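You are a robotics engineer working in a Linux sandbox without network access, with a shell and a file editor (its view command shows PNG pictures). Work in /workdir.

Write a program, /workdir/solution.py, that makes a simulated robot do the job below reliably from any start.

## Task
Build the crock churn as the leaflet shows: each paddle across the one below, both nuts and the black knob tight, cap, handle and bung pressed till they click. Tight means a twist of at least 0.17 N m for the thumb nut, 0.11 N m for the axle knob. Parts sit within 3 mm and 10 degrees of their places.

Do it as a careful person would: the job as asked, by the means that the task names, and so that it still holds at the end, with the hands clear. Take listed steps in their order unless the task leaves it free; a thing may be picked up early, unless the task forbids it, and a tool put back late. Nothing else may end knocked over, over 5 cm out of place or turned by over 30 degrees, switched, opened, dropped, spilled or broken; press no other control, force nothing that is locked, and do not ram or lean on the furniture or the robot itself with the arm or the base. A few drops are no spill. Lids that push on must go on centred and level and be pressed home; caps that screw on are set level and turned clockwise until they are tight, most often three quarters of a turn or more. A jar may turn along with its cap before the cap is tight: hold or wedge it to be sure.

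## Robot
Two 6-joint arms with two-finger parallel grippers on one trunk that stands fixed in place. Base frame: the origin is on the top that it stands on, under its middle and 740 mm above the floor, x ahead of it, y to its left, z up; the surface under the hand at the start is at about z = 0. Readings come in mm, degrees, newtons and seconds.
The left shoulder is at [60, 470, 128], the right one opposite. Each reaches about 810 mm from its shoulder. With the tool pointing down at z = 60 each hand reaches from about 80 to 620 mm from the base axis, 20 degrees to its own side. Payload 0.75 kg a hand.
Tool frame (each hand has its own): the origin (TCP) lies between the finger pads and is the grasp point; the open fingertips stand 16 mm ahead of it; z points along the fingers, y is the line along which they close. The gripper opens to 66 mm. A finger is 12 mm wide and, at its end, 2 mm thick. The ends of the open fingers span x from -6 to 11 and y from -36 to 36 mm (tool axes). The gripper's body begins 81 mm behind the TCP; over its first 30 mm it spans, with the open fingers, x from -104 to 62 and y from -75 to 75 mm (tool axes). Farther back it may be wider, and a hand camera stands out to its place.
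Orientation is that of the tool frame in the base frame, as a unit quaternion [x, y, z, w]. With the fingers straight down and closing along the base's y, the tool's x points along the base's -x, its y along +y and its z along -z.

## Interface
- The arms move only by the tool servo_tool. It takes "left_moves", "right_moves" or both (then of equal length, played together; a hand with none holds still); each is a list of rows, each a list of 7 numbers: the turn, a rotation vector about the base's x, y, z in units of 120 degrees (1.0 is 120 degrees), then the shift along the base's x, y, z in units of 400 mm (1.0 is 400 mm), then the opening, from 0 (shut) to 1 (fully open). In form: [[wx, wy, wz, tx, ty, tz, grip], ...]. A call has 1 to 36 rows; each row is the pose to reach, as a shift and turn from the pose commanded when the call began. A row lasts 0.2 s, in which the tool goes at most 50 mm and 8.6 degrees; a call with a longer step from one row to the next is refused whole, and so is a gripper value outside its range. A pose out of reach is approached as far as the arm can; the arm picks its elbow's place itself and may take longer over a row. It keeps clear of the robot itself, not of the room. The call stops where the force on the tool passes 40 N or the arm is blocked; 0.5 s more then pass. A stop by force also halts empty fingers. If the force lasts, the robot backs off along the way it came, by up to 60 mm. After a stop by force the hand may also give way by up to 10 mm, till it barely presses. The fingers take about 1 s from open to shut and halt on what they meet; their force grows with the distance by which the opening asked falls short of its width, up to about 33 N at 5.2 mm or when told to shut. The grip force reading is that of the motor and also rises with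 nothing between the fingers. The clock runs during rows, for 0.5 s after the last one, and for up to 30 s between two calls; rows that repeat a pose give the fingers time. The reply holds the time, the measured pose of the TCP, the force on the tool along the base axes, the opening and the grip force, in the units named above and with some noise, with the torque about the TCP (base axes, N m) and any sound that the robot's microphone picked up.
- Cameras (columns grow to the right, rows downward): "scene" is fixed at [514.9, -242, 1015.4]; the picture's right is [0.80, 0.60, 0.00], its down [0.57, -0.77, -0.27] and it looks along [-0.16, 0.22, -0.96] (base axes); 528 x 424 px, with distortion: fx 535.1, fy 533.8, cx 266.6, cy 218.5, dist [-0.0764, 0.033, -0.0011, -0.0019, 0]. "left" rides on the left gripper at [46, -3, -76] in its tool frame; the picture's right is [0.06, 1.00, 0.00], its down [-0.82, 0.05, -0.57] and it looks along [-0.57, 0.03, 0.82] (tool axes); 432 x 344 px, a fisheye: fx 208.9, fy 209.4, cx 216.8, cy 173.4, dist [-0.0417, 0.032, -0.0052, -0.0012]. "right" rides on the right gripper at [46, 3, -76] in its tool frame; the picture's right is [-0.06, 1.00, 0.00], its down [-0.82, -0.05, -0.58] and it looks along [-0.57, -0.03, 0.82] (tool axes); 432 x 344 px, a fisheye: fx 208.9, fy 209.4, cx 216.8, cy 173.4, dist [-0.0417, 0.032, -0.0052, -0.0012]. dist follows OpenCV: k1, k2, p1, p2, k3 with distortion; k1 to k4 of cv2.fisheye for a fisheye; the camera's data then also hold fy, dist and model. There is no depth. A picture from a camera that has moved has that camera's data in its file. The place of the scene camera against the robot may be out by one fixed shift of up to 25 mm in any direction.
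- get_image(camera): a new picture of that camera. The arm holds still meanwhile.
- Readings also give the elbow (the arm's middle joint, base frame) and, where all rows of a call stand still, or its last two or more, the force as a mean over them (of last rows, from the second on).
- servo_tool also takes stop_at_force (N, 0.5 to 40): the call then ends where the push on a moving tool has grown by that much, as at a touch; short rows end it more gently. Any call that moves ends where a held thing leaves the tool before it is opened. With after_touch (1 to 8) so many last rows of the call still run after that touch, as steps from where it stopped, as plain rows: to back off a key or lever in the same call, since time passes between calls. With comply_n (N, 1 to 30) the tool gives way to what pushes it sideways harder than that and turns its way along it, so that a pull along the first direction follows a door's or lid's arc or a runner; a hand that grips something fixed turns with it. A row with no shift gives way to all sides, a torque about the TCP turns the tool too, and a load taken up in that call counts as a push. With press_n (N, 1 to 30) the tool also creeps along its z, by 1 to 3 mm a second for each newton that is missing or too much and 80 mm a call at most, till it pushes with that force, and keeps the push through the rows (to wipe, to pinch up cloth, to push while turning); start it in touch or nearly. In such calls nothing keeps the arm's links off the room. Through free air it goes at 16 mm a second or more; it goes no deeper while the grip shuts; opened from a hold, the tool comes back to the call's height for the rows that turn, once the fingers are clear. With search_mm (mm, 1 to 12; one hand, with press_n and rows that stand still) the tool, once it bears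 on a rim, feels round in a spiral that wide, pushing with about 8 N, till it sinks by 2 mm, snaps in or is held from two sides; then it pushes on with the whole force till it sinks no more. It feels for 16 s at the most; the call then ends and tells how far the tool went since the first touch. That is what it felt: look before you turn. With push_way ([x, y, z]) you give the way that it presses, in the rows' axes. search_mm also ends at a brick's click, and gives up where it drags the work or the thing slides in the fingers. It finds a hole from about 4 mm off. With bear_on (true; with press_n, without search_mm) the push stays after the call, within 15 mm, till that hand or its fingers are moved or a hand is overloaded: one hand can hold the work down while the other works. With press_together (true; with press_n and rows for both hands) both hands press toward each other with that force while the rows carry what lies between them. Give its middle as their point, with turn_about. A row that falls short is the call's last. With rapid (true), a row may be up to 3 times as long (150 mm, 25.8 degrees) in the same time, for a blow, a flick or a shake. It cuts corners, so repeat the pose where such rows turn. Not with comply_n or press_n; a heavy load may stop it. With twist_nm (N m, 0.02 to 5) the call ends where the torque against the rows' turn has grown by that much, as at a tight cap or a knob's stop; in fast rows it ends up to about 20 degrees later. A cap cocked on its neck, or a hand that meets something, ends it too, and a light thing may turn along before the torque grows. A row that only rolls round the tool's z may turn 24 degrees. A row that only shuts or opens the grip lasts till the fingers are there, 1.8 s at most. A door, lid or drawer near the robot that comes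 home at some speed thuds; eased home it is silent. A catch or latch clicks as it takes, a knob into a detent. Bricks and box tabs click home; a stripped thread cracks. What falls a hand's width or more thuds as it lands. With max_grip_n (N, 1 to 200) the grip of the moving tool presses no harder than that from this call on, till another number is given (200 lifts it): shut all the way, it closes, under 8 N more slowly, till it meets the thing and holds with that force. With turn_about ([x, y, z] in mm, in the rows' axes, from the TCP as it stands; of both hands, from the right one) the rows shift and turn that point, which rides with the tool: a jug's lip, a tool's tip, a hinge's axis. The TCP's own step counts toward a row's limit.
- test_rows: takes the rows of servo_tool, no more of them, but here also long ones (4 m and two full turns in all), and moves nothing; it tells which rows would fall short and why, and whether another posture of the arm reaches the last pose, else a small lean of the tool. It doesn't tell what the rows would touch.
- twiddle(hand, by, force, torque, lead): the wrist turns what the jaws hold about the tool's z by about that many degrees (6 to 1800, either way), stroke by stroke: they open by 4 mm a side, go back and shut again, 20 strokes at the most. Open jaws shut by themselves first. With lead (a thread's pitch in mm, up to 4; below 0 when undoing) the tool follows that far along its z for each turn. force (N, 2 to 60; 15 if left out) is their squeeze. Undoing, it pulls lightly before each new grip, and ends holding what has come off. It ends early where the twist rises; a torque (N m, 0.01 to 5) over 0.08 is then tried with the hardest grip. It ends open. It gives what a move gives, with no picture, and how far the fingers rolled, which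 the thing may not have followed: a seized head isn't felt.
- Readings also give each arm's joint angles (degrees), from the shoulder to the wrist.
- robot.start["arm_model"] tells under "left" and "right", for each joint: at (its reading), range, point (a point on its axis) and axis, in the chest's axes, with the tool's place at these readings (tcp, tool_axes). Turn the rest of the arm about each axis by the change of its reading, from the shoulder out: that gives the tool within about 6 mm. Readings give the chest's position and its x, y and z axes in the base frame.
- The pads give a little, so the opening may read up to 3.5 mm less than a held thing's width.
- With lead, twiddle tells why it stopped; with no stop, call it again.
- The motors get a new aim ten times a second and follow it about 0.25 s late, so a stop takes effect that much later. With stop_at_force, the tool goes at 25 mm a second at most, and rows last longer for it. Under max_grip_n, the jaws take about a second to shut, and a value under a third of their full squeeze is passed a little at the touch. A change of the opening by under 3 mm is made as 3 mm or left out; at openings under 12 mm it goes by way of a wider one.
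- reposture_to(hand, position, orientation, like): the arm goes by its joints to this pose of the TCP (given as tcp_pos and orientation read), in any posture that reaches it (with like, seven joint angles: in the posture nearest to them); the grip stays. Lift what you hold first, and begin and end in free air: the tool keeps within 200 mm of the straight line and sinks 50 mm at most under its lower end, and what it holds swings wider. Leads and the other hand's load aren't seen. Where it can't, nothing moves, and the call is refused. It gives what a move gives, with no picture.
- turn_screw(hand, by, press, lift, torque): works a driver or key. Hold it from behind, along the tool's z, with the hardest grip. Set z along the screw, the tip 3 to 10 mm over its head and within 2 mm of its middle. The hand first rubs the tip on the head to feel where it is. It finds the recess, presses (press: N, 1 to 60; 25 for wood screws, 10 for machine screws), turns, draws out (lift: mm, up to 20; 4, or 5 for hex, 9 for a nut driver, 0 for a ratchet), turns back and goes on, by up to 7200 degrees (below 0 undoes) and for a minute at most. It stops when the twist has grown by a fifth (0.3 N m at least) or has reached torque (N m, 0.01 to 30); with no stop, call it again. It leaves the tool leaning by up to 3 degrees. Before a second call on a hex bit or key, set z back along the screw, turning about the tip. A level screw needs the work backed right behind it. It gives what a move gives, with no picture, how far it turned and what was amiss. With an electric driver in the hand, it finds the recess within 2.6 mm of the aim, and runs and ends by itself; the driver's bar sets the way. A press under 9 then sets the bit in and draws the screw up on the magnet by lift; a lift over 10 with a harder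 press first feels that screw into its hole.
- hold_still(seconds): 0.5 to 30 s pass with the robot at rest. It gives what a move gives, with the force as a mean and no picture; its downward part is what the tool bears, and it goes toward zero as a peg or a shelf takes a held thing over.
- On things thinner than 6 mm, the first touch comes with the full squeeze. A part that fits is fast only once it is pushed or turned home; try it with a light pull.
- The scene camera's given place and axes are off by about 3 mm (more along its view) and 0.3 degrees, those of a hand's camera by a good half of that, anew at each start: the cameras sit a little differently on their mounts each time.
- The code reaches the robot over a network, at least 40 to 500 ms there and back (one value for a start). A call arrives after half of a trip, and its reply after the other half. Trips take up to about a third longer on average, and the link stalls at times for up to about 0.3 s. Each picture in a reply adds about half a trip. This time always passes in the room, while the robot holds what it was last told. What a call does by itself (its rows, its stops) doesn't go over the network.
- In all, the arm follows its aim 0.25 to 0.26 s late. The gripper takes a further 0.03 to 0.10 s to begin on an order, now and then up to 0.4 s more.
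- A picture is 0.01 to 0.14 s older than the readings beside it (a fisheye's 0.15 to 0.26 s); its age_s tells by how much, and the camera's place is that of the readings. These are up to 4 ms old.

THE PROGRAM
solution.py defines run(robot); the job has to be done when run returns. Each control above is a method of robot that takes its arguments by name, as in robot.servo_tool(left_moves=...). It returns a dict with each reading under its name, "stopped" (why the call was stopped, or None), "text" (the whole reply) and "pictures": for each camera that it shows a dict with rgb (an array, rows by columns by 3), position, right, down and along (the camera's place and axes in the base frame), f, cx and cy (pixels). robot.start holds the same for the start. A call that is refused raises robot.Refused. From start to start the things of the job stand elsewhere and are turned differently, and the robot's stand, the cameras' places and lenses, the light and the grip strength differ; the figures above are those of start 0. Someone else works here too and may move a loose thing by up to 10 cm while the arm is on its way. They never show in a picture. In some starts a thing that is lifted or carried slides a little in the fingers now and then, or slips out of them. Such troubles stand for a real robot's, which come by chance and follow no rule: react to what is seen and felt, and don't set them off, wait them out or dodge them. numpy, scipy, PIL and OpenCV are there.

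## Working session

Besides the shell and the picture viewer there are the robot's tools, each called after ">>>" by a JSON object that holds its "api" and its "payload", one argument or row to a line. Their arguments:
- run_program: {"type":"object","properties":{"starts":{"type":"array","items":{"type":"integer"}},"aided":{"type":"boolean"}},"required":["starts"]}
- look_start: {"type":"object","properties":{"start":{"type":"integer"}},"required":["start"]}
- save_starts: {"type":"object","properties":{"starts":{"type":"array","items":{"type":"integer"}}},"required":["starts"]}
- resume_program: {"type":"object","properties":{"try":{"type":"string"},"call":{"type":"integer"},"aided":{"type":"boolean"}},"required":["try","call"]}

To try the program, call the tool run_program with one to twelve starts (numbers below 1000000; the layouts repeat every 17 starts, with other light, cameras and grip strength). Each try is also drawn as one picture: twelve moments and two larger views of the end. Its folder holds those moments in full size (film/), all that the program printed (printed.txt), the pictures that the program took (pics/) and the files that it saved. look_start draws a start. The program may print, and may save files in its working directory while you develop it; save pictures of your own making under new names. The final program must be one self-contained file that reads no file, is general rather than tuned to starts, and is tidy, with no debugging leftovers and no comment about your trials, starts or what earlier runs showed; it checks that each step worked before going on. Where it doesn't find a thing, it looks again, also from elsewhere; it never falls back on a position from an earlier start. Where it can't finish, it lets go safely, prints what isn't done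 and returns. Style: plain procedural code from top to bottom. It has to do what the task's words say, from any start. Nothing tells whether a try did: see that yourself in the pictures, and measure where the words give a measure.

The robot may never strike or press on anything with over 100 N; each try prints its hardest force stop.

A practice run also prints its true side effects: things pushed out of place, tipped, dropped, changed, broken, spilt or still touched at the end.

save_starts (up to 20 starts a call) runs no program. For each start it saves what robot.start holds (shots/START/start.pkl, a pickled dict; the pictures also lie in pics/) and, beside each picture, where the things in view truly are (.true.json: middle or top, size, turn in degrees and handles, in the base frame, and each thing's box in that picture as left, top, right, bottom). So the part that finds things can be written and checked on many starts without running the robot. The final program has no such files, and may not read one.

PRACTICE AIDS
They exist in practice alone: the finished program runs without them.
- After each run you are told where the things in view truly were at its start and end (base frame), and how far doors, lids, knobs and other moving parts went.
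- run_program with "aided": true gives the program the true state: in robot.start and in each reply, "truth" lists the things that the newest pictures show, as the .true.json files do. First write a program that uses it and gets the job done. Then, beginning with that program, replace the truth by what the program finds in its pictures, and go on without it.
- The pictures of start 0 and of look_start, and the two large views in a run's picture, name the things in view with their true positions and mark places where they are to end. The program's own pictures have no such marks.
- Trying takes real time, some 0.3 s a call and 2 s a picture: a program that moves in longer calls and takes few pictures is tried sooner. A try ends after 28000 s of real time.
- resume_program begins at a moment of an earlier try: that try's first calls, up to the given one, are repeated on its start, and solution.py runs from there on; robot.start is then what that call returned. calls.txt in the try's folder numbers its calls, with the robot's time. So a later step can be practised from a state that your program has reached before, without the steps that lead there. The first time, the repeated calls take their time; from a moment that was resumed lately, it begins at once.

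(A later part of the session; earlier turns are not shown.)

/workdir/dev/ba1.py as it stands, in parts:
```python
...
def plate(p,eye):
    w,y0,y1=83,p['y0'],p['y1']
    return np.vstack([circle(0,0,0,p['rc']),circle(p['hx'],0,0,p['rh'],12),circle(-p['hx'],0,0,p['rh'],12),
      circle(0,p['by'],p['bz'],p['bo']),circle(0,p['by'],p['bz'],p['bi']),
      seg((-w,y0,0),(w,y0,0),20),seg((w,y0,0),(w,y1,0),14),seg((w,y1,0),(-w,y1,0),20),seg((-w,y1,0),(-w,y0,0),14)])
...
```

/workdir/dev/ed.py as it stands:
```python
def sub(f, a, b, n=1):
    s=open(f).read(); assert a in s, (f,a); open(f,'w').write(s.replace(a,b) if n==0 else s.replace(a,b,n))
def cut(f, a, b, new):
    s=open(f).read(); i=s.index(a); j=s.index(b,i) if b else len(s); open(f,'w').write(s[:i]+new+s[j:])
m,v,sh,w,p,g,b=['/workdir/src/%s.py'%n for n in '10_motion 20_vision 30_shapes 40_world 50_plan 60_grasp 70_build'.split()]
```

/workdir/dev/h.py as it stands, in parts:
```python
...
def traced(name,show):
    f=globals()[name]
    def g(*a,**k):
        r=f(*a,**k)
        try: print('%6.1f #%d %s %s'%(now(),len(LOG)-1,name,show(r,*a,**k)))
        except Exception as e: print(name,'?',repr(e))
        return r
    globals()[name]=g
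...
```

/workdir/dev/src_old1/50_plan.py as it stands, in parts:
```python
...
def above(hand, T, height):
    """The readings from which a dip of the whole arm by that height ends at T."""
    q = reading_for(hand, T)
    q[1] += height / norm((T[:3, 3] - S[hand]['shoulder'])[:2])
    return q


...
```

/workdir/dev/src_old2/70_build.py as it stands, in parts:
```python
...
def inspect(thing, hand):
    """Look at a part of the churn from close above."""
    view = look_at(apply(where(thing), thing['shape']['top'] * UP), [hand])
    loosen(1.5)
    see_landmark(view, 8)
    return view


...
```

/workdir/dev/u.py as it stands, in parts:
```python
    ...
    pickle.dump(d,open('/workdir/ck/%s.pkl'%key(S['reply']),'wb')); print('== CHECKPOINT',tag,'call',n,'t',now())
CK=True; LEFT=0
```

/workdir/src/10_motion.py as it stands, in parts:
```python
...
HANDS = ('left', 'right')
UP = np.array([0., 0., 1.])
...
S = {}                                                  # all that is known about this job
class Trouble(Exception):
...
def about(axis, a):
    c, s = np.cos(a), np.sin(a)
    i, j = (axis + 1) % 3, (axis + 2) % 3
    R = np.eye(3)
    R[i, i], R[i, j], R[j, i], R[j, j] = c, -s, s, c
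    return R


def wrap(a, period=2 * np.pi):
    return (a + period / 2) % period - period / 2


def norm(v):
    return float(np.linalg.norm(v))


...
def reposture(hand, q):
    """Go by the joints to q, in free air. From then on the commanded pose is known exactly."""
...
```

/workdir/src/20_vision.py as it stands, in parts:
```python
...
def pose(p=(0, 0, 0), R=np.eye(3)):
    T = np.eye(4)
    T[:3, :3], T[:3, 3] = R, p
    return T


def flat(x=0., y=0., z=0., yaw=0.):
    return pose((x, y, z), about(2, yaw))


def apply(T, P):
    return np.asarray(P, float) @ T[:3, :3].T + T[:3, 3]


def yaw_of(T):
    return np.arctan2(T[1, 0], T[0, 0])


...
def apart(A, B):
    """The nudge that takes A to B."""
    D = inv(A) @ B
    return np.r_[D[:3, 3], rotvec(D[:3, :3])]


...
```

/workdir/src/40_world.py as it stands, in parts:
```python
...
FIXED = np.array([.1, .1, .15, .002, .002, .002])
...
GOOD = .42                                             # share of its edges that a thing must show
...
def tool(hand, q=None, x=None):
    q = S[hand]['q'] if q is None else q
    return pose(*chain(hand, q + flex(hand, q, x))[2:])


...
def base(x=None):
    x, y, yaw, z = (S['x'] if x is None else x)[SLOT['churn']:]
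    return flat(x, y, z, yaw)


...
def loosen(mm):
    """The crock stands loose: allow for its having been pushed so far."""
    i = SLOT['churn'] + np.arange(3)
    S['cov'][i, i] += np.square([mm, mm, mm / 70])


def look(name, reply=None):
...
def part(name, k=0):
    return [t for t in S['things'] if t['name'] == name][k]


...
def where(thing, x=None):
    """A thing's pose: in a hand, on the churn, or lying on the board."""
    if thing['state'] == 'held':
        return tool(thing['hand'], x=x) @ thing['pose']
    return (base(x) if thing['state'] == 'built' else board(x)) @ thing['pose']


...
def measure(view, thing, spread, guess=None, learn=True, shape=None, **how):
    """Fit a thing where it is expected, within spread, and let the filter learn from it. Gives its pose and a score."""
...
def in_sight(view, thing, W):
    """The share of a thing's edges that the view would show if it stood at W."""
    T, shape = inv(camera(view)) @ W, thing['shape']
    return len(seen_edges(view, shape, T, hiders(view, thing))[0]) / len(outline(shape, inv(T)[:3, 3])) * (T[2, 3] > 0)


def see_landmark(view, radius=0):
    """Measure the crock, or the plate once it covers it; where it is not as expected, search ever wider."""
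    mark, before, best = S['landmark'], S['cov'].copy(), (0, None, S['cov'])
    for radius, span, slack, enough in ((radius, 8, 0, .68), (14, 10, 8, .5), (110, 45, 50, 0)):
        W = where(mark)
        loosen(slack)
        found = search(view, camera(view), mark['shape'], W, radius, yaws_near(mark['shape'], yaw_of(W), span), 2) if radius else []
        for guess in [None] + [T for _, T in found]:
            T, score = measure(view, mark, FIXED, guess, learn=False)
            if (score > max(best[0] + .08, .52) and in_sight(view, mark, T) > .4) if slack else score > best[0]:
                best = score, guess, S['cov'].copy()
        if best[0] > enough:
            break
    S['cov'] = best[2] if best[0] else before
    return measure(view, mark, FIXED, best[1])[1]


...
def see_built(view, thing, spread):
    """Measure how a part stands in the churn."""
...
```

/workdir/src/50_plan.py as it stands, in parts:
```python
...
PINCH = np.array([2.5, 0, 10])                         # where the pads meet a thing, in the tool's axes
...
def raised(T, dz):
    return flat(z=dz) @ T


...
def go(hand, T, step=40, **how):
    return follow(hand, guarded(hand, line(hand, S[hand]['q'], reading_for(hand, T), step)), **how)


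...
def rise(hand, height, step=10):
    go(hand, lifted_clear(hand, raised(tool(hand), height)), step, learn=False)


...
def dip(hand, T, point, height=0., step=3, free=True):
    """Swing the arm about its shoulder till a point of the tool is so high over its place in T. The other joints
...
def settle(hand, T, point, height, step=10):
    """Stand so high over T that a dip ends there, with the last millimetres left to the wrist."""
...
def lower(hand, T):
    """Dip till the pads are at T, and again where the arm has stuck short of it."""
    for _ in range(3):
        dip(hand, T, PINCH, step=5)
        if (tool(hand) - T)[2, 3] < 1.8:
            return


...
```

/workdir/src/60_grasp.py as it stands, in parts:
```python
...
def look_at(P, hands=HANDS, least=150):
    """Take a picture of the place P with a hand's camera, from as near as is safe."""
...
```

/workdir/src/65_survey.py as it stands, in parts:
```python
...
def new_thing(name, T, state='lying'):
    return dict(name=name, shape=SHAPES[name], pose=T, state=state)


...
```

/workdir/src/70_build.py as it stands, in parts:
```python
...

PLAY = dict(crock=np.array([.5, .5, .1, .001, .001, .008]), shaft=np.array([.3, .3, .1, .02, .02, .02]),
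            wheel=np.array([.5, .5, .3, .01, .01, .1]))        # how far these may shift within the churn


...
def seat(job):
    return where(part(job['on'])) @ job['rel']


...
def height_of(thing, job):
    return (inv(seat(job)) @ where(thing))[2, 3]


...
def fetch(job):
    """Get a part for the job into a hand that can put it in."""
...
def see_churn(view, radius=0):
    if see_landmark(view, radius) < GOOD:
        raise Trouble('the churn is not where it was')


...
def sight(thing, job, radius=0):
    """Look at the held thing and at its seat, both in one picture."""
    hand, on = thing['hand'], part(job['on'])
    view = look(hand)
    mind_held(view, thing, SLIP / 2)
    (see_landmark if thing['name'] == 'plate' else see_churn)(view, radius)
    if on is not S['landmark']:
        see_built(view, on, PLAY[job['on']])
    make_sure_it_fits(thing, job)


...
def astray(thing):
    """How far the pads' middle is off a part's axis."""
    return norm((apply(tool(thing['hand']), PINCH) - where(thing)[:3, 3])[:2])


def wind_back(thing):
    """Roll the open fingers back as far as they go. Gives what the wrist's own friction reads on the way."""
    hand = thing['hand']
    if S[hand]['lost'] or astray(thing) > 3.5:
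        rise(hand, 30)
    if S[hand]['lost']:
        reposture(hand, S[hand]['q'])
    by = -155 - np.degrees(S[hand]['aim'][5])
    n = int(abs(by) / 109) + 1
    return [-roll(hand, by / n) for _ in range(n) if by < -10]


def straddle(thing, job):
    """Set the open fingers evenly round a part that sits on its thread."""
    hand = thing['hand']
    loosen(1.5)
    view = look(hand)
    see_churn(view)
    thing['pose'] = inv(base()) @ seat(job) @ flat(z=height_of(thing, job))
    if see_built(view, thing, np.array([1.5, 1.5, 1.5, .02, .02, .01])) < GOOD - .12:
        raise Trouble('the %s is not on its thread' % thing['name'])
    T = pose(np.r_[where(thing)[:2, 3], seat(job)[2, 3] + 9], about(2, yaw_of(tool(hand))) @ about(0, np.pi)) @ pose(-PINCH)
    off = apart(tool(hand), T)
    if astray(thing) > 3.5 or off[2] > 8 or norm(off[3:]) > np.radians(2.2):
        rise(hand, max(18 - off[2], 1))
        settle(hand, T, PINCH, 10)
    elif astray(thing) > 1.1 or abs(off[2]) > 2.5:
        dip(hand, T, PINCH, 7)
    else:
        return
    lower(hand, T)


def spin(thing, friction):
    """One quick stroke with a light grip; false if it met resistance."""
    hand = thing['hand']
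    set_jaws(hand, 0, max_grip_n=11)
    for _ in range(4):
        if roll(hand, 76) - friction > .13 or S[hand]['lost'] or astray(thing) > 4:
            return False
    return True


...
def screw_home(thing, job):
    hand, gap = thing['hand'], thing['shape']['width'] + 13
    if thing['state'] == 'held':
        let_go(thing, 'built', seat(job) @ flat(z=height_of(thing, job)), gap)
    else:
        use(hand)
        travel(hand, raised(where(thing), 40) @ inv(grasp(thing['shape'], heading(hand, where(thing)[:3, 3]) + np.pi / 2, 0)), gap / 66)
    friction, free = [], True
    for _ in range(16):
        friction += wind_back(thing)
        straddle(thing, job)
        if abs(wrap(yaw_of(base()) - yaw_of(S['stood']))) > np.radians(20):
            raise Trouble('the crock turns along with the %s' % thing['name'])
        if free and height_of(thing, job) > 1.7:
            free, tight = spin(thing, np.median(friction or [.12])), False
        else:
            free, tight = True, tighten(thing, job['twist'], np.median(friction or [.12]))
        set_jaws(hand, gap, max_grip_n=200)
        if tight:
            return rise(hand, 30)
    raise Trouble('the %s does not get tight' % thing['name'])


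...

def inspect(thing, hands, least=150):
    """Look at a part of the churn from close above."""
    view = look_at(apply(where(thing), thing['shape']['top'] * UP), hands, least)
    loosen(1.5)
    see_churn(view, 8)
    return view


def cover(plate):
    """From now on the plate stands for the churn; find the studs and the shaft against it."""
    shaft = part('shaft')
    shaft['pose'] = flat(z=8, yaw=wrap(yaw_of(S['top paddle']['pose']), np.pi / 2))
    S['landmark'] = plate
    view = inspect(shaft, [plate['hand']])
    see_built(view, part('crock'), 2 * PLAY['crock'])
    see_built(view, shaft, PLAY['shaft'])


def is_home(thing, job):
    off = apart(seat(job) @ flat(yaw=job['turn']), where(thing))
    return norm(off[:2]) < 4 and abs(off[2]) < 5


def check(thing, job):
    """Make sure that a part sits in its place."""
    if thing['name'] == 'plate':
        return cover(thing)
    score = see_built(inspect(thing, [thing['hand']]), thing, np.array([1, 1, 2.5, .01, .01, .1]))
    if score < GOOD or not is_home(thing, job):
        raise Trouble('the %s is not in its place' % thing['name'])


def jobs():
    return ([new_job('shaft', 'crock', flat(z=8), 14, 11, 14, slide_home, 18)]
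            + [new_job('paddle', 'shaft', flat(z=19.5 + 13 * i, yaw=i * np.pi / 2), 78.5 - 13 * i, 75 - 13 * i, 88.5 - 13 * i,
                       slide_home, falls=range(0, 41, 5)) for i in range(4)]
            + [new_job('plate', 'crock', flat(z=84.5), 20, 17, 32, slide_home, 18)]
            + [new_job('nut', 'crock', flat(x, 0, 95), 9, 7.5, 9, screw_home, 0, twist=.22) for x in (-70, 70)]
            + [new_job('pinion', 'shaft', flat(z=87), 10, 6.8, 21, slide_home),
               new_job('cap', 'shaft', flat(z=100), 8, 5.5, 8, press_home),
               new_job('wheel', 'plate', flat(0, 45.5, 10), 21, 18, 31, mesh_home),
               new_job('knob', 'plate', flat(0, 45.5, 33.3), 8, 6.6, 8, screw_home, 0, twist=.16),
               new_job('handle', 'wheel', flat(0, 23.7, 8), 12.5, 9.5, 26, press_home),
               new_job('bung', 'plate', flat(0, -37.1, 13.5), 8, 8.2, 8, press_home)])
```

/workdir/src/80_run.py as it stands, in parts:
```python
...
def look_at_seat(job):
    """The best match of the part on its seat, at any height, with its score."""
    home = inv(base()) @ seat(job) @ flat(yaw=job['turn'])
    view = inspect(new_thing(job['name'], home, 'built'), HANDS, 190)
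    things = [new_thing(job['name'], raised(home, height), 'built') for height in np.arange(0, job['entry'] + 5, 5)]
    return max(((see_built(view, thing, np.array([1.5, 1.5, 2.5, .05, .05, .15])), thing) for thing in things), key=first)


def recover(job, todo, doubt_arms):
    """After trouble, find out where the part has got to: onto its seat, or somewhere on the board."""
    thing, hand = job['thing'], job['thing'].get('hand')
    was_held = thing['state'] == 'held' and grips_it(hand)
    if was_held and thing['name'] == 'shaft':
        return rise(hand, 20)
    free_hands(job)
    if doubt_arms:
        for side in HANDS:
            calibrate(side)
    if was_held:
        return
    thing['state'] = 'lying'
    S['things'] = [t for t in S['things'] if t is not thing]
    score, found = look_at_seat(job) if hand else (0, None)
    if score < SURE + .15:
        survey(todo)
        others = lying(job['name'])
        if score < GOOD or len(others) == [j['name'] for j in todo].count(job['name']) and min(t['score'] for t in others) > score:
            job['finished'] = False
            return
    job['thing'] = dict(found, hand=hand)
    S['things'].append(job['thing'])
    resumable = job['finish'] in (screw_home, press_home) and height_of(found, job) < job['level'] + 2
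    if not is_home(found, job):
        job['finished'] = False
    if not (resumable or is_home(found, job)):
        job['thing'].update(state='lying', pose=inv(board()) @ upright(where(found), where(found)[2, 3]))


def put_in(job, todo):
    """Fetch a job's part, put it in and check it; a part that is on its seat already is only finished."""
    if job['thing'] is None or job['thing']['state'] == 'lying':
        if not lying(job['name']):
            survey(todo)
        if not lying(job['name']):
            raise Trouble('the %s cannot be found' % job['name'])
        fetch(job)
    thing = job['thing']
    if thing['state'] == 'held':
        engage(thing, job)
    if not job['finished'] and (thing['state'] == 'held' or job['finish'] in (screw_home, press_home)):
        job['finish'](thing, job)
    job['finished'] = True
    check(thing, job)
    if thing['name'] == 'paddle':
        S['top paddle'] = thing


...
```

```bash
cd /workdir && cat > /tmp/e2.py <<'E'
exec(open('/workdir/dev/ed.py').read())
sv='/workdir/src/65_survey.py'; rn='/workdir/src/80_run.py'
sub(w,"for radius, span, slack, enough in ((radius, 8, 0, .68), (14, 10, 8, .5), (110, 45, 50, 0)):","for radius, span, slack, shown, enough in ((radius, 8, 0, 0, .68), (14, 10, 8, .15, .5), (110, 45, 50, .4, 0)):")
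sub(w,"if (score > max(best[0] + .08, .52) and in_sight(view, mark, T) > .4) if slack else score > best[0]:","if score > (max(best[0] + .08, .52) if slack else best[0]) and in_sight(view, mark, T) > shown:")
sub(b,'''    (see_landmark if thing['name'] == 'plate' else see_churn)(view, radius)
    if on is not S['landmark']:
        see_built(view, on, PLAY[job['on']])
''','''    if thing['name'] != 'plate':
        see_churn(view, radius)
    if job['on'] in PLAY:
        see_built(view, part(job['on']), PLAY[job['on']])
''')
sub(b,'''    """Look at the held thing and at its seat, both in one picture."""
    hand, on = thing['hand'], part(job['on'])
    view = look(hand)
''','''    """Look at the held thing and at its seat, both in one picture; only the plate hides all that is under it."""
    view = look(thing['hand'])
''')
sub(b,'''PLAY = dict(crock=np.array([.5, .5, .1, .001, .001, .008]), shaft=np.array([.3, .3, .1, .02, .02, .02]),
            wheel=np.array([.5, .5, .3, .01, .01, .1]))        # how far these may shift within the churn
''','''# How far these may shift within the churn.
PLAY = dict(shaft=np.array([.3, .3, .1, .02, .02, .02]), wheel=np.array([.5, .5, .3, .01, .01, .1]))
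''')
cut(b,"def wind_back(thing):","    by = -155",'''def wind_back(thing):
    """Lift the open fingers and roll them back as far as they go. Gives what the wrist's friction reads on the way."""
    hand = thing['hand']
    if S[hand]['lost'] or astray(thing) > 3.5:
        rise(hand, 30)
    else:
        dip(hand, tool(hand), PINCH, 5)
    if S[hand]['lost']:
        reposture(hand, S[hand]['q'])
''')
cut(b,"    T = pose(np.r_[where(thing)[:2, 3], seat(job)[2, 3] + 9]","def spin(",'''    T = pose(np.r_[where(thing)[:2, 3], seat(job)[2, 3] + 10], about(2, yaw_of(tool(hand))) @ about(0, np.pi)) @ pose(-PINCH)
    off = apart(tool(hand), T)
    if astray(thing) > 3.5 or off[2] > 12 or norm(off[3:]) > np.radians(2.2):
        rise(hand, max(18 - off[2], 1))
        settle(hand, T, PINCH, 10)
    elif astray(thing) > 1.1 or off[2] < 4:
        dip(hand, T, PINCH, max(off[2], 3) + 5)
    lower(hand, T)


''')
sub(b,"> np.radians(20):\n            raise Trouble('the crock turns","> np.radians(25):\n            raise Trouble('the crock turns")
cut(b,"def inspect(thing","def jobs():",'''def inspect(thing, hands, least=150):
    """Look at a part of the churn from close above."""
    view = look_at(apply(where(thing), thing['shape']['top'] * UP), hands, least)
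    loosen(1.5)
    (see_landmark if thing['name'] == 'plate' else see_churn)(view, 8)
    return view


def as_built(job):
    return new_thing(job['name'], inv(base()) @ seat(job) @ flat(yaw=job['turn']), 'built')


def find_stud(job):
    """Measure where a nut's stud stands in the plate's hole, which leaves it a little play."""
    crock = part('crock')
    crock['pose'] = flat()
    T, score = measure(inspect(as_built(job), HANDS), crock, np.array([.7, .7, .1, .001, .001, .001]), learn=False, reaches=(3, 2, 1.5, 1.2))
    off = (inv(base()) @ T)[:2, 3]
    if score > GOOD:
        crock['pose'] = flat(*off / max(1, norm(off) / 1.2))


def cover(view, plate, job):
    """From now on the plate stands for the churn; find the shaft against it."""
    S['landmark'], plate['pose'] = plate, job['rel']
    loosen(1.5)
    see_churn(view, 8)
    part('shaft')['pose'] = flat(z=8, yaw=wrap(yaw_of(S['top paddle']['pose']), np.pi / 2))
    see_built(view, part('shaft'), PLAY['shaft'])


def is_home(thing, job, height=5):
    off = apart(seat(job) @ flat(yaw=job['turn']), where(thing))
    return norm(off[:2]) < 4 and -5 < off[2] < height


def check(thing, job):
    """Make sure that a part sits in its place."""
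    view = inspect(thing, [thing['hand']])
    if see_built(view, thing, np.array([1, 1, 2.5, .01, .01, .1])) < GOOD or not is_home(thing, job):
        raise Trouble('the %s is not in its place' % thing['name'])
    if thing['name'] == 'paddle':
        S['top paddle'] = thing
    if thing['name'] == 'plate':
        cover(view, thing, job)


''')
sub(rn,'''    home = inv(base()) @ seat(job) @ flat(yaw=job['turn'])
    view = inspect(new_thing(job['name'], home, 'built'), HANDS, 190)
    things = [new_thing(job['name'], raised(home, height), 'built') for height in np.arange(0, job['entry'] + 5, 5)]
''','''    home = as_built(job)
    view = inspect(home, HANDS, 190)
    things = [dict(home, pose=raised(home['pose'], height)) for height in np.arange(0, job['entry'] + 5, 5)]
''')
sub(rn,"and height_of(found, job) < job['level'] + 2","and is_home(found, job, job['level'] + 2)")
sub(rn,'''    check(thing, job)
    if thing['name'] == 'paddle':
        S['top paddle'] = thing
''','''    check(thing, job)
''')
sub(rn,'''        fetch(job)
''','''        if job['name'] == 'nut':
            find_stud(job)
        fetch(job)
''')
E
python /tmp/e2.py; cat dev/h.py | head -80; cat mk
```

```text
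import traceback, glob
_out=open('trace.txt','w',buffering=1); _print=print
def print(*a,**k): _print(*a,**k,file=_out)
def now(): return S['reply']['time_s']
def B(T): 
    D=inv(base())@T; return '[%.1f %.1f %.1f | tilt %.1f %.1f yaw %.1f]'%(*D[:3,3],*np.degrees(D[:2,2]),np.degrees(yaw_of(D)))
def key(r): return '%.2f_%.1f_%.1f'%(r['time_s'],r['left_tcp_pos'][0],r['right_tcp_pos'][0])
def checkpoint(tag):
    note(S['robot'].hold_still(seconds=.5))
    d={k:v for k,v in S.items() if k not in('robot',)}
    pickle.dump(d,open('/workdir/ck/%s.pkl'%key(S['reply']),'wb')); print('== CHECKPOINT',tag,'call',S['calls0']+len(LOG)-1,'t',now()); dump()
def restore(robot):
    if robot.start['time_s']>0:
        num=lambda k:np.array([float(x) for x in k.split('_')]); me=num(key(robot.start))
        f=min(glob.glob('/workdir/ck/*.pkl'),key=lambda f:norm((num(os.path.basename(f)[:-4])-me)*(5,1,1))); print('restore',f,me)
        S.update(pickle.load(open(f,'rb')))
        for t in S['things']: t['shape']=SHAPES[t['name']]
        return True
def traced(name,show):
    f=globals()[name]
    def g(*a,**k):
        r=f(*a,**k)
        try: print('%6.1f #%d %s %s'%(now(),len(LOG)-1,name,show(r,*a,**k)))
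        except Exception as e: print(name,'?',repr(e))
        return r
    globals()[name]=g
def truths(name=None):
    for n,k,o in LOG[::-1]:
        if n=='get_image' and o.get('truth'):
            c=[t for t in o['truth'] if t['name']=='churn crock']
            if c: S['tc']=flat(*c[0]['centre'][:2],10,np.radians(c[0]['yaw']))
            if 'tc' not in S: return ''
            return '; '.join('%s %s yaw %.0f tilt %s z %s'%(NAMES[t['name']],apply(inv(S['tc']),t['centre'])[:2].round(1),wrap(t['yaw']-np.degrees(yaw_of(S['tc'])),360),t['tilt'],np.array(t['foot_top_z'])-10) for t in o['truth'] if t['name'] in NAMES and NAMES[t['name']]==name)
    return ''
def G_(T): 
    D=T@np.diag([1,-1,-1,1]); return '%s rot %s'%(T[:3,3].round(2),np.degrees(np.r_[D[:2,2],yaw_of(D)]).round(1))
def extra(r): return [l for l in r['text'].split('\n') if not l.startswith(('left_','right_','time_s','chest','truth')) and l.strip() and 'joints allow' not in l]
traced('see_lying',lambda r,v,t,*a:'%s %s %.2f %s'%(t['name'],r,t.get('score',0),B(where(t))))
traced('see_held',lambda r,v,t,*a:'%s %.2f %s gap %.1f'%(t['name'],r,G_(t['pose']),S[t['hand']]['gap']))
traced('see_landmark',lambda r,*a:'%.2f %s'%(r,np.r_[S['x'][24:26],np.degrees(S['x'][26]),S['x'][27]].round(1)))
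traced('see_built',lambda r,v,t,*a:'%s %.2f %s'%(t['name'],r,B(where(t))))
traced('settle',lambda r,h,T,p,*a:'askew %s'%(np.degrees(apart(tool(h,wrist_for(h,T,p)),T)[3:]).round(1)))
def held_(h):
    t=S[h]['held']; return B(where(t)) if t else 'tool '+B(tool(h))
def _dip(r,h,T,p,height=0.,*a,**k):
    q=S[h]['q'].copy(); q[1]=wrist_for(h,T,p)[1]; e=T[:3,:3].T@(apply(tool(h,q),p)-apply(T,p))
    return 'h %.1f at %.1f err %.2f %.2f -> %s Fz %.0f %s'%(height,(apply(tool(h),p)-apply(T,p))[2],e[0],e[1],held_(h),r[h+'_wrist_force'][2],extra(r) or '')
traced('dip',_dip)
traced('touch',lambda r,t,j,dx,dy:'%s %s %s -> %.1f (entry %.1f)'%(t['name'],dx,dy,r,j['entry']))
#traced('see_turn',lambda r,v,t:'%s %.2f %s TRUTH %s'%(t['name'],r,B(where(t)),truths(t['name'])))
traced('check',lambda r,t,j:'%s %s TRUTH %s'%(t['name'],r and '%.2f %s %s'%(r[0],r[1][:3].round(1),np.degrees(r[1][3:]).round(1)),truths(t['name'])))
def _go(r,h,T,*a,**k):
    t=S[h]['held']
    return '%s miss %s F %s %s %s'%(h,(inv(base())[:3,:3]@(tool(h)[:3,3]-T[:3,3])).round(1),r[h+'_wrist_force'],B(where(t)) if t else '',extra(r) or '')
traced('go',_go)
traced('travel',lambda r,h,T,*a,**k:'%s miss %s'%(h,(tool(h)[:3,3]-T[:3,3]).round(1)))
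traced('set_jaws',lambda r,h,g,**k:'%.1f -> %.1f %s'%(g,S[h]['gap'],extra(S['reply']) or ''))
traced('plan_direct',lambda r,*a:'%s %.0f'%(r.get('hand'),r['cost'])) if 0 else 0
def _roll(r,hand,by,*a,**k):
    R=S['reply']; arm=S[hand]
    return 'by %.0f roll %.1f Tz %.2f gap %.1f gf %.1f tool %s %s'%(by,np.degrees(arm['q'][5]),r,arm['gap'],R[hand+'_grip_force'],B(tool(hand)),extra(R) or '')
traced('roll',_roll)
_send=send
def send(hand,aims,grips=None,**k):
    r=_send(hand,aims,grips,**k)
    if 'press_n' in k: print('%6.1f #%d press %s %s F %s gap %.1f %s'%(now(),len(LOG)-1,k['press_n'],held_(hand),r[hand+'_wrist_force'],S[hand]['gap'],extra(r)))
    return r
traced('bear_down',lambda r,h,f:'%s %s F %s gap %.1f %s'%(f,held_(h),r[h+'_wrist_force'],S[h]['gap'],extra(r) or ''))
def begin(robot):
    robot=Spy(robot); S['robot']=robot; st=robot.start
    if restore(robot):
        S['calls0']=0; return
    for h in HANDS: new_arm(st,h)
    note(st); S['calls0']=0; S['done']=0
    start_filter(st); unfold(); look('scene'); world_from_truth(LOG[-1][2]['truth'])
FITS=[]
_fit=fit
def fit(view,shape,T,spread,others=(),*a,**k):
    r=_fit(view,shape,T,spread,others,*a,**k)
    nm=lambda s:([n for n,x in SHAPES.items() if x is s]+[None])[0]
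#!/bin/sh
cd /workdir; cat src/*.py dev/truthworld.py dev/spy.py dev/h.py dev/$1.py > solution.py; python -m py_compile solution.py
```

```bash
cd /workdir && cat > /tmp/e3.py <<'E'
exec(open('/workdir/dev/ed.py').read())
sub(w,"((radius, 8, 0, 0, .68),","((radius, 8, 0, .1, .68),")
sub(w,'''    S['cov'] = best[2] if best[0] else before
    return measure(view, mark, FIXED, best[1])[1]
''','''    S['cov'] = best[2]
    return measure(view, mark, FIXED, best[1])[1] if best[0] else 0
''')
sub(w,"mark, before, best = S['landmark'], S['cov'].copy(), (0, None, S['cov'])","mark, best = S['landmark'], (0, None, S['cov'].copy())")
sub(b,'''    loosen(1.5)
    see_churn(view, 8)
    part('shaft')''','''    see_landmark(view, 8)
    part('shaft')''')
sub(b,'''    T, score = measure(inspect(as_built(job), HANDS), crock, np.array([.7, .7, .1, .001, .001, .001]), learn=False, reaches=(3, 2, 1.5, 1.2))
    off = (inv(base()) @ T)[:2, 3]
''','''    view = inspect(as_built(job), HANDS)
    T, score = measure(view, crock, np.array([.6, .6, .1, .001, .001, .008]), learn=False, reaches=(3, 2, 1.5, 1.2))
    off = (inv(base()) @ T @ job['rel'] - job['rel'])[:2, 3]
''')
E
python /tmp/e3.py; cat >> dev/u.py <<'E'
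traced('find_stud',lambda r,j:'%s'%part('crock')['pose'][:2,3])
E
./mk u; grep CHECKPOINT runs/030_start200/trace.txt; cat sum
```

```text
== CHECKPOINT shaft call 60 t 136.6
== CHECKPOINT paddle call 96 t 195.5
== CHECKPOINT paddle call 131 t 256.2
== CHECKPOINT paddle call 168 t 321.7
== CHECKPOINT paddle call 204 t 387.9
== CHECKPOINT plate call 225 t 422.8
#!/usr/bin/env python
import sys,glob,re
for d in sorted(glob.glob('/workdir/runs/%s_start*'%sys.argv[1]),key=lambda d:int(d.split('start')[1])):
    t=0; out=[]; job=''
    for l in open(d+'/trace.txt'):
        m=re.match(r'\s*([\d.]+) #(\d+) ',l)
        if m: t=float(m[1]); c=m[2]
        if l.startswith('-----'): job=l.split()[1]
        if re.match(r'(<run_path>\.Trouble|\w*Error|TROUBLE|NOTHING)',l): out.append('[%s @%d] %s'%(job,t,l.strip().replace('<run_path>.Trouble: ','').replace('TROUBLE ','').replace('the ','')[:70]))
    print(d.split('/')[-1],'t=%d:'%t,'; '.join(out))
```

```bash
cd /workdir && sed -i 's/^CK=True; LEFT=0/CK=True; LEFT=6/' dev/u.py && ./mk u
```

```text
(no output)
```

>>> {"api": "resume_program", "payload": {
  "try": "030_start200",
  "call": 204
}}

```text
start 200: the program ran to its end; ended at 938 s after 383 calls; force stops 0; side effects: none; picture: runs/031_start200/film.png
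truly, at the start (base frame, mm): churn crock middle [323.0, -58.0, 62.0], turned 136.0 degrees; dasher shaft middle [184.0, 7.0, 64.0], turned 136.0 degrees; churn paddle middle [602.0, -208.0, 17.0], turned 136.0 degrees; churn paddle middle [512.0, -122.0, 17.0], turned 136.0 degrees; churn paddle middle [645.0, -164.0, 17.0], turned 136.0 degrees; churn paddle middle [555.0, -77.0, 17.0], turned 136.0 degrees; gear plate middle [475.0, -246.0, 42.0], turned 136.0 degrees; brass pinion middle [268.0, 93.0, 16.0], turned 136.0 degrees; crank wheel middle [108.0, 108.0, 21.0], turned 136.0 degrees; thumb nut middle [316.0, 144.0, 16.0], turned 136.0 degrees; thumb nut middle [272.0, 187.0, 16.0], turned 136.0 degrees; shaft cap middle [223.0, 136.0, 17.0], turned 136.0 degrees; axle knob middle [226.0, 230.0, 16.0], turned 136.0 degrees; crank handle middle [183.0, 272.0, 35.0], turned 136.0 degrees; cork bung middle [156.0, 201.0, 21.0], turned 136.0 degrees; crock churn leaflet middle [170.0, -230.0, 133.0], turned 133.0 degrees
truly, at the end (base frame, mm): churn crock middle [322.0, -61.0, 62.0], turned 131.0 degrees; dasher shaft middle [322.0, -61.0, 72.0], turned 131.0 degrees; gear plate middle [322.0, -62.0, 115.0], turned 131.0 degrees; brass pinion middle [268.0, 93.0, 16.0], turned 136.0 degrees; crank wheel middle [108.0, 108.0, 21.0], turned 136.0 degrees; thumb nut middle [367.0, -114.0, 111.0], turned 52.0 degrees; thumb nut middle [276.0, -7.0, 111.0], turned 132.0 degrees; shaft cap middle [223.0, 136.0, 17.0], turned 136.0 degrees; axle knob middle [226.0, 230.0, 16.0], turned 136.0 degrees; crank handle middle [183.0, 272.0, 35.0], turned 136.0 degrees; cork bung middle [156.0, 201.0, 21.0], turned 136.0 degrees; crock churn leaflet middle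 [170.0, -230.0, 133.0], turned 133.0 degrees
```

```bash
cd /workdir; ./sum 031; ./show 031_start200 420 940 160 | grep -v "askew\|set_jaws\|roll by\|travel\|see_held" | head -150
```

```text
031_start200 t=938: [6 @474] nut slipped out of fingers @ 476.8 #52 put_in/fetch/take_up/go/follow/
 421.0 #20 see_landmark 0.00 [318.1 -56.1 136.3   8.8]
 421.0 #20 see_built plate 0.82 [-0.5 0.7 85.2 | tilt -0.1 -0.4 yaw -0.1]
 421.0 #20 see_landmark 0.81 [318.3 -56.9 136.2   8.9]
 421.0 #20 see_built shaft 0.57 [0.0 -0.1 8.0 | tilt 0.7 -0.6 yaw 1.3]
 421.0 #20 check plate None TRUTH 
----- 6 nut
 423.3 #22 see_landmark 0.81 [318.6 -56.8 136.2   8.9]
 423.3 #22 find_stud [ 0.6  -0.65]
 423.3 #22 plan_way nut left cost 56 relay gap 46
 434.2 #27 see_lying nut True 0.84 [147.1 -142.3 0.0 | tilt 0.0 0.0 yaw 180.0]
 438.1 #29 dip h 15.0 at 15.0 err -0.57 -0.44 -> tool [140.9 -140.5 33.0 | tilt -2.2 -0.1 yaw -14.9] Fz 1 
 438.1 #30 see_lying nut True 0.81 [146.6 -142.3 0.0 | tilt 0.0 0.0 yaw -180.0]
 440.4 #31 dip h 0.0 at 0.5 err 0.42 -0.10 -> tool [144.5 -141.6 18.5 | tilt -0.0 -0.6 yaw -15.0] Fz 0 
 443.6 #33 go left miss [0.4 1.8 0.4] F [0.4, -2.1, -0.9] [146.8 -140.3 29.9 | tilt -0.0 -0.6 yaw 180.0] 
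 448.6 #37 go left miss [-1.5  0.7  1.3] F [0.4, 3.1, 0.3] [196.7 61.7 5.3 | tilt 0.1 -0.0 yaw 163.7] 
 450.6 #38 go left miss [-0.7  0.7  1.1] F [2.3, -4.1, 1.4] [197.5 61.6 -1.9 | tilt 0.1 0.0 yaw 163.9] 
 453.7 #40 go left miss [-0.3  0.5  0.1] F [1.3, -4.7, -1.8]  
 453.7 #40 plan_way nut right cost 35 
 465.9 #45 see_lying nut True 0.84 [196.0 63.9 0.0 | tilt 0.0 0.0 yaw 163.8]
 469.4 #47 dip h 15.0 at 17.2 err 2.09 0.97 -> tool [198.7 61.9 35.2 | tilt 1.0 -1.2 yaw 148.8] Fz 1 
 469.4 #48 see_lying nut True 0.81 [195.5 64.5 0.0 | tilt 0.0 0.0 yaw 163.8]
 471.8 #49 dip h 0.0 at 2.5 err -1.24 -0.23 -> tool [198.8 62.0 20.6 | tilt 0.4 -0.4 yaw 148.8] Fz 1 
 473.4 #50 dip h 0.0 at -0.2 err -1.13 -1.39 -> tool [197.8 61.5 17.8 | tilt 0.1 -0.4 yaw 148.9] Fz 1 
TROUBLE the nut slipped out of the fingers @ 476.8 #52 put_in/fetch/take_up/go/follow/send/send ['stopped in row 8 (right hand): the held thing left the tool; t
Trouble with the nut: the nut slipped out of the fingers.
 480.0 #54 go right miss [ 1.4 -2.1 11.7] F [-0.9, -6.6, -3.5]  
 485.6 #58 see_landmark 0.77 [319.3 -56.2 136.5   8.8]
 485.6 #58 see_built nut 0.30 [-69.4 -0.7 95.0 | tilt 0.0 0.0 yaw 0.0]
 485.6 #58 see_built nut 0.30 [-69.4 -0.7 100.0 | tilt 0.0 0.0 yaw 0.0]
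 485.6 #58 see_built nut 0.29 [-69.4 -0.7 105.0 | tilt 0.0 0.0 yaw 0.0]
 485.6 #58 look_at_seat 0.30 [-69.4 -0.7 100.0 | tilt 0.0 0.0 yaw 0.0]
 490.4 #61 see_landmark 0.88 [318.9 -55.8 136.4   8.8]
 519.2 #80 survey cpu 13 wheel 0.77 [271, 26, 0, 1] nut 0.79 [208, -142, 0, 180] knob 0.78 [271, -142, 0, 180] handle 0.75 [331, -142, 0, 180] nut 0.74 [196, 61
 519.2 #80 recover lying finished False
 533.5 #84 see_landmark 0.81 [318.7 -56.4 136.2   8.8]
 533.5 #84 find_stud [ 0.56 -1.06]
 533.5 #84 plan_way nut right cost 35 
 537.8 #86 see_lying nut True 0.79 [194.8 65.8 0.0 | tilt 0.0 0.0 yaw -180.0]
 541.1 #88 dip h 15.0 at 16.0 err 2.17 0.93 -> tool [197.3 64.0 34.1 | tilt 1.1 -0.9 yaw 149.9] Fz 0 
 541.1 #89 see_lying nut True 0.83 [194.7 66.3 0.0 | tilt 0.0 0.0 yaw -180.0]
 543.5 #90 dip h 0.0 at 1.7 err -0.01 -0.33 -> tool [196.8 64.4 19.7 | tilt 0.5 -0.1 yaw 150.0] Fz 0 
 546.6 #92 go right miss [-2.   0.9 -3. ] F [-0.9, -7.2, -2.7] [192.1 67.6 25.3 | tilt 0.8 -0.6 yaw -179.9] 
 551.0 #95 see_landmark 0.83 [319.1 -56.3 136.3   8.8]
 554.8 #97 dip h 8.0 at 6.5 err -0.36 0.41 -> [-69.0 -1.5 110.5 | tilt -0.5 0.8 yaw 119.8] Fz -1 
 554.8 #98 see_landmark 0.83 [318.9 -56.3 136.3   9.2]
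 557.4 #99 dip h -7.0 at -3.2 err 0.34 0.28 -> [-69.2 -0.6 100.8 | tilt -0.3 -0.5 yaw 120.0] Fz 2 
 557.4 #99 touch nut 0 0 -> 5.8 (entry 9.0)
 559.9 #101 dip h 5.0 at 3.5 err 0.84 0.01 -> tool [-68.8 -3.7 124.9 | tilt 0.7 -0.4 yaw 89.9] Fz -3 
 562.7 #104 see_landmark 0.76 [317.5 -57.1 137.2   9.1]
 562.7 #104 see_built nut 0.83 [-69.7 -1.8 101.3 | tilt -0.1 -0.8 yaw 0.0]
 564.9 #105 dip h 13.0 at 13.4 err 1.44 -1.40 -> tool [-68.2 -1.2 128.4 | tilt 0.7 -1.0 yaw -110.6] Fz 0 
 566.8 #106 dip h 0.0 at 0.1 err -0.03 0.47 -> tool [-69.4 0.6 115.2 | tilt 0.4 1.0 yaw -110.6] Fz -0 
 576.8 #113 dip h 5.0 at 2.7 err -0.21 -0.61 -> tool [-70.6 0.7 115.2 | tilt 0.5 0.7 yaw -54.7] Fz -1 
 581.5 #117 see_landmark 0.73 [317.1 -57.7 137.2   9. ]
 581.5 #117 see_built nut 0.73 [-69.7 -1.7 100.4 | tilt -0.1 -1.0 yaw 0.0]
 583.6 #118 dip h 8.0 at 8.5 err 1.16 -0.85 -> tool [-68.5 -0.9 123.5 | tilt 0.5 -0.2 yaw -110.6] Fz 1 
 585.2 #119 dip h 0.0 at -0.9 err 0.92 0.11 -> tool [-69.3 -0.4 114.2 | tilt 0.2 1.2 yaw -110.9] Fz 2 
 595.9 #126 dip h 5.0 at 4.7 err 0.42 0.06 -> tool [-71.1 -0.5 118.8 | tilt 0.3 0.7 yaw -54.9] Fz 2 
 600.6 #130 see_landmark 0.73 [317.9 -58.2 137.    9. ]
 600.6 #130 see_built nut 0.82 [-69.4 -1.4 100.0 | tilt 0.0 -0.4 yaw 0.0]
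 602.4 #131 dip h 8.4 at 8.0 err 0.18 0.56 -> tool [-69.2 0.8 123.0 | tilt 0.1 0.4 yaw -110.6] Fz 1 
 603.9 #132 dip h 0.0 at 0.5 err -0.80 0.64 -> tool [-68.9 1.7 115.6 | tilt 0.2 1.4 yaw -110.6] Fz 2 
 615.0 #139 dip h 5.0 at 5.1 err 0.05 0.23 -> tool [-70.5 0.9 119.3 | tilt 0.5 0.8 yaw -54.6] Fz 1 
 619.7 #143 see_landmark 0.79 [318.  -58.3 136.1   9. ]
 619.7 #143 see_built nut 0.74 [-69.3 -1.4 98.9 | tilt -0.4 -0.6 yaw -0.0]
 621.9 #144 dip h 9.4 at 10.1 err -0.60 0.04 -> tool [-68.3 1.3 125.2 | tilt 0.3 0.6 yaw -109.7] Fz -2 
 623.4 #145 dip h 0.0 at 0.9 err -0.69 -0.10 -> tool [-68.2 1.3 115.9 | tilt 0.3 1.6 yaw -109.7] Fz -0 
 633.2 #152 dip h 5.0 at 3.6 err 1.55 -0.11 -> tool [-69.3 -2.0 117.7 | tilt 0.6 0.6 yaw -53.7] Fz 0 
 638.0 #156 see_landmark 0.75 [317.5 -58.8 136.    9. ]
 638.0 #156 see_built nut 0.78 [-69.6 -2.0 98.1 | tilt -0.1 -0.7 yaw 0.0]
 640.1 #157 dip h 8.5 at 8.5 err 1.04 -0.12 -> tool [-69.0 -0.9 123.5 | tilt 0.1 0.7 yaw -109.6] Fz 2 
 641.7 #158 dip h 0.0 at -2.6 err 0.78 0.41 -> tool [-69.4 -0.5 112.5 | tilt 0.1 2.0 yaw -109.7] Fz 2 
 651.5 #165 dip h 5.0 at 3.1 err -0.79 -2.02 -> tool [-68.8 2.9 114.8 | tilt 0.5 2.6 yaw -53.4] Fz -2 
 656.3 #169 see_landmark 0.74 [317.4 -59.7 135.8   8.9]
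 656.3 #169 see_built nut 0.75 [-69.6 -1.2 97.5 | tilt 0.0 -0.8 yaw 0.0]
 658.5 #170 dip h 8.0 at 4.8 err 0.54 -0.09 -> tool [-68.9 0.3 119.9 | tilt -0.0 1.6 yaw -109.4] Fz 0 
 659.8 #171 dip h 0.0 at 1.4 err -0.38 0.15 -> tool [-68.8 1.2 116.5 | tilt -0.1 2.2 yaw -109.4] Fz 3 
 670.2 #178 dip h 5.0 at 4.0 err 0.55 0.12 -> tool [-70.8 -0.4 118.1 | tilt -0.1 1.5 yaw -53.5] Fz 0 
 675.0 #182 see_landmark 0.77 [317.7 -60.1 136.1   8.9]
 675.0 #182 see_built nut 0.75 [-69.4 -0.6 96.9 | tilt 0.1 -0.8 yaw -0.0]
 677.1 #183 dip h 8.0 at 5.1 err 0.02 0.87 -> tool [-69.4 1.6 120.2 | tilt -0.1 1.6 yaw -109.4] Fz 1 
 678.7 #184 dip h 0.0 at 0.9 err -1.45 1.53 -> tool [-69.5 3.1 116.0 | tilt -0.2 2.4 yaw -109.8] Fz 0 
 688.7 #191 dip h 5.0 at 6.4 err 1.21 0.56 -> tool [-71.6 -0.6 120.4 | tilt -0.0 1.1 yaw -53.9] Fz 1 
 693.8 #195 see_landmark 0.79 [318.  -60.7 135.3   8.9]
 693.8 #195 see_built nut 0.72 [-69.4 -0.6 96.1 | tilt 0.4 -0.9 yaw 0.0]
 695.9 #196 dip h 9.6 at 10.0 err 0.05 -0.72 -> tool [-68.0 1.1 125.1 | tilt 0.0 1.3 yaw -108.8] Fz -0 
 697.5 #197 dip h 0.0 at 1.2 err 0.21 0.33 -> tool [-69.0 1.2 116.3 | tilt -0.4 2.4 yaw -108.8] Fz 3 
 709.2 #210 go right miss [ 0.8 -1.6  2.1] F [1.3, 2.0, -0.4]  
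 710.9 #212 see_landmark 0.90 [318.8 -60.3 133.4   9. ]
 710.9 #212 see_built nut 0.79 [-70.0 0.1 97.9 | tilt 0.2 -0.7 yaw -0.0]
 710.9 #212 check nut None TRUTH 
----- 7 nut
 713.7 #214 see_landmark 0.87 [319.  -60.5 133.7   8.9]
 713.7 #214 find_stud [ 0.89 -0.81]
 713.7 #214 plan_way nut left cost 33 
 723.0 #218 see_lying nut True 0.82 [218.3 -135.0 0.0 | tilt 0.0 0.0 yaw -177.4]
 727.0 #220 dip h 15.0 at 14.1 err 1.17 -0.70 -> tool [213.3 -133.6 32.2 | tilt -1.9 0.6 yaw -12.5] Fz 0 
 727.0 #221 see_lying nut True 0.78 [217.9 -135.6 0.0 | tilt 0.0 0.0 yaw -177.4]
 729.4 #222 dip h 0.0 at -0.1 err 0.07 -0.01 -> tool [215.6 -135.1 17.9 | tilt 0.1 -0.1 yaw -12.6] Fz -0 
 732.7 #224 go left miss [-0.8 -0.  -0.5] F [2.2, -2.0, -2.5] [217.0 -135.7 29.7 | tilt 0.3 0.0 yaw -177.5] 
 736.0 #227 see_landmark 0.81 [319.2 -59.  133.4   8.7]
 739.4 #229 dip h 8.0 at 9.0 err 0.48 0.70 -> [71.0 -1.5 113.0 | tilt 0.8 -0.6 yaw -179.9] Fz -3 
 739.4 #230 see_landmark 0.86 [319.3 -58.8 133.5   8.4]
 742.1 #231 dip h -7.0 at -4.0 err -0.46 0.01 -> [70.5 -0.7 100.0 | tilt -0.0 -0.6 yaw 179.9] Fz -2 
 742.1 #231 touch nut 0 0 -> 5.0 (entry 9.0)
 744.9 #233 dip h 5.0 at 3.5 err -0.48 -0.22 -> tool [68.7 0.3 122.3 | tilt -1.1 0.2 yaw -15.6] Fz -2 
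 747.6 #236 see_landmark 0.77 [320.  -57.9 135.    8.5]
 747.6 #236 see_built nut 0.76 [70.8 -0.9 101.2 | tilt -0.1 0.6 yaw -0.0]
 749.4 #237 dip h 10.9 at 11.4 err 1.36 -0.25 -> tool [71.6 -2.0 126.4 | tilt -2.0 0.5 yaw 131.9] Fz 2 
 751.5 #238 dip h 0.0 at 2.1 err -0.39 -0.37 -> tool [72.5 -3.3 117.1 | tilt -0.8 -0.2 yaw 131.9] Fz 1 
 752.9 #239 dip h 0.0 at 1.9 err -0.70 -0.27 -> tool [72.8 -3.4 116.9 | tilt -0.7 -0.4 yaw 131.9] Fz -1 
 754.2 #240 dip h 0.0 at 0.7 err 0.17 0.35 -> tool [72.7 -2.4 115.7 | tilt -0.7 -0.0 yaw 131.8] Fz 1 
 764.5 #247 dip h 5.0 at 8.0 err -0.22 0.76 -> tool [72.6 0.8 122.1 | tilt -1.6 0.2 yaw -171.7] Fz 1 
 769.3 #251 see_landmark 0.76 [319.8 -58.5 134.2   8.5]
 769.3 #251 see_built nut 0.71 [70.8 -0.8 100.8 | tilt -0.2 0.4 yaw 0.0]
 771.5 #252 dip h 8.0 at 7.2 err -0.66 -0.71 -> tool [72.6 -3.5 122.1 | tilt -1.5 -0.2 yaw 133.0] Fz 1 
 773.0 #253 dip h 0.0 at 1.9 err -0.88 -0.32 -> tool [72.9 -3.4 116.9 | tilt -0.6 -0.2 yaw 133.0] Fz -4 
 774.5 #254 dip h 0.0 at 0.7 err -0.26 -0.45 -> tool [72.4 -3.1 115.7 | tilt -0.6 -0.2 yaw 133.0] Fz -1 
 785.1 #261 dip h 5.0 at 3.7 err 0.72 0.01 -> tool [71.0 -1.1 117.4 | tilt -1.3 -0.2 yaw -171.0] Fz -3 
 790.2 #265 see_landmark 0.77 [319.2 -59.4 133.7   8.5]
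 790.2 #265 see_built nut 0.70 [70.6 -0.6 100.1 | tilt 0.2 0.2 yaw 0.0]
 792.5 #266 dip h 8.0 at 3.7 err 1.00 1.07 -> tool [72.5 -1.0 118.6 | tilt -1.2 0.3 yaw 133.2] Fz -2 
 793.9 #267 dip h 0.0 at -0.7 err 0.19 1.30 -> tool [73.2 -1.4 114.3 | tilt -0.6 0.0 yaw 133.2] Fz -1 
 804.1 #274 dip h 5.0 at 4.7 err 1.43 -0.61 -> tool [70.5 -1.6 118.4 | tilt -1.6 -0.4 yaw -169.9] Fz -0 
 809.1 #278 see_landmark 0.75 [320.5 -57.1 135.5   8.5]
 809.1 #278 see_built nut 0.74 [70.6 -0.6 99.5 | tilt -0.4 0.3 yaw 0.0]
 810.8 #279 go left miss [-0.5  0.1 -0.2] F [-0.4, 0.4, -2.7]  
 814.3 #281 dip h 10.0 at 10.2 err -1.08 0.44 -> tool [73.3 -3.0 125.1 | tilt -0.9 0.4 yaw 131.2] Fz -1 
 816.3 #282 dip h 0.0 at 2.7 err -1.02 0.28 -> tool [73.2 -3.1 117.7 | tilt -0.4 0.2 yaw 131.2] Fz -1 
 817.6 #283 dip h 0.0 at -0.5 err 1.04 -0.86 -> tool [71.1 -2.3 114.5 | tilt -0.5 0.2 yaw 131.3] Fz 1 
 828.3 #290 dip h 5.0 at 6.6 err 0.76 -0.22 -> tool [69.8 0.2 120.1 | tilt -1.5 0.3 yaw -172.5] Fz -1 
 833.3 #294 see_landmark 0.75 [319.9 -58.5 133.8   8.5]
 833.3 #294 see_built nut 0.68 [70.8 -0.8 98.3 | tilt -0.1 0.3 yaw 0.0]
 835.1 #295 go left miss [-1.   1.1  2.3] F [1.4, -1.1, -0.8]  
 838.4 #297 dip h 10.0 at 10.8 err -1.10 -0.03 -> tool [73.2 -3.3 125.7 | tilt -0.7 0.2 yaw 134.0] Fz 3 
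 840.4 #298 dip h 0.0 at 0.9 err -1.36 0.32 -> tool [73.6 -3.3 115.9 | tilt 0.4 -0.1 yaw 134.1] Fz -4 
 850.9 #305 dip h 5.0 at 6.1 err 0.02 -0.47 -> tool [73.3 -0.5 122.2 | tilt -0.4 0.2 yaw -170.3] Fz -2 
 855.6 #309 see_landmark 0.75 [320.7 -57.  135.7   8.5]
 855.6 #309 see_built nut 0.77 [70.8 -0.7 97.9 | tilt -0.3 0.5 yaw 0.0]
 857.4 #310 dip h 8.8 at 10.7 err 0.96 0.55 -> tool [72.2 -1.5 125.7 | tilt -0.8 0.7 yaw 131.1] Fz -0 
 859.4 #311 dip h 0.0 at 0.2 err 0.27 0.50 -> tool [72.5 -2.1 115.2 | tilt 0.3 0.2 yaw 131.2] Fz -1 
 870.1 #318 dip h 5.0 at 5.5 err 0.48 -0.07 -> tool [72.4 -0.6 118.8 | tilt -0.2 0.0 yaw -172.5] Fz -0 
 875.1 #322 see_landmark 0.77 [321.  -56.9 135.5   8.5]
 875.1 #322 see_built nut 0.77 [70.9 -0.6 96.5 | tilt -0.7 0.3 yaw 0.0]
 877.3 #323 dip h 8.0 at 8.4 err 0.33 0.04 -> tool [72.3 -2.3 123.3 | tilt -0.7 0.5 yaw 131.6] Fz -1 
 878.9 #324 dip h 0.0 at -2.5 err -1.55 0.43 -> tool [73.8 -3.4 112.5 | tilt 0.9 -0.3 yaw 131.3] Fz -3 
 905.5 #356 dip h 5.0 at 5.9 err 0.20 -0.38 -> tool [72.4 -1.9 118.2 | tilt -0.2 -0.2 yaw -171.4] Fz -3 
 910.6 #360 see_landmark 0.68 [318.  -58.3 131.9   8.5]
 910.6 #360 see_built nut 0.73 [70.9 -0.8 95.8 | tilt -0.6 0.5 yaw 0.0]
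 912.3 #361 go left miss [-0.1  0.3  0.3] F [1.7, -4.3, -1.0]  
```

```bash
cd /workdir && sed -i 's/^CK=True; LEFT=6/CK=True; LEFT=0/' dev/u.py && ./mk u
```

```text
(no output)
```

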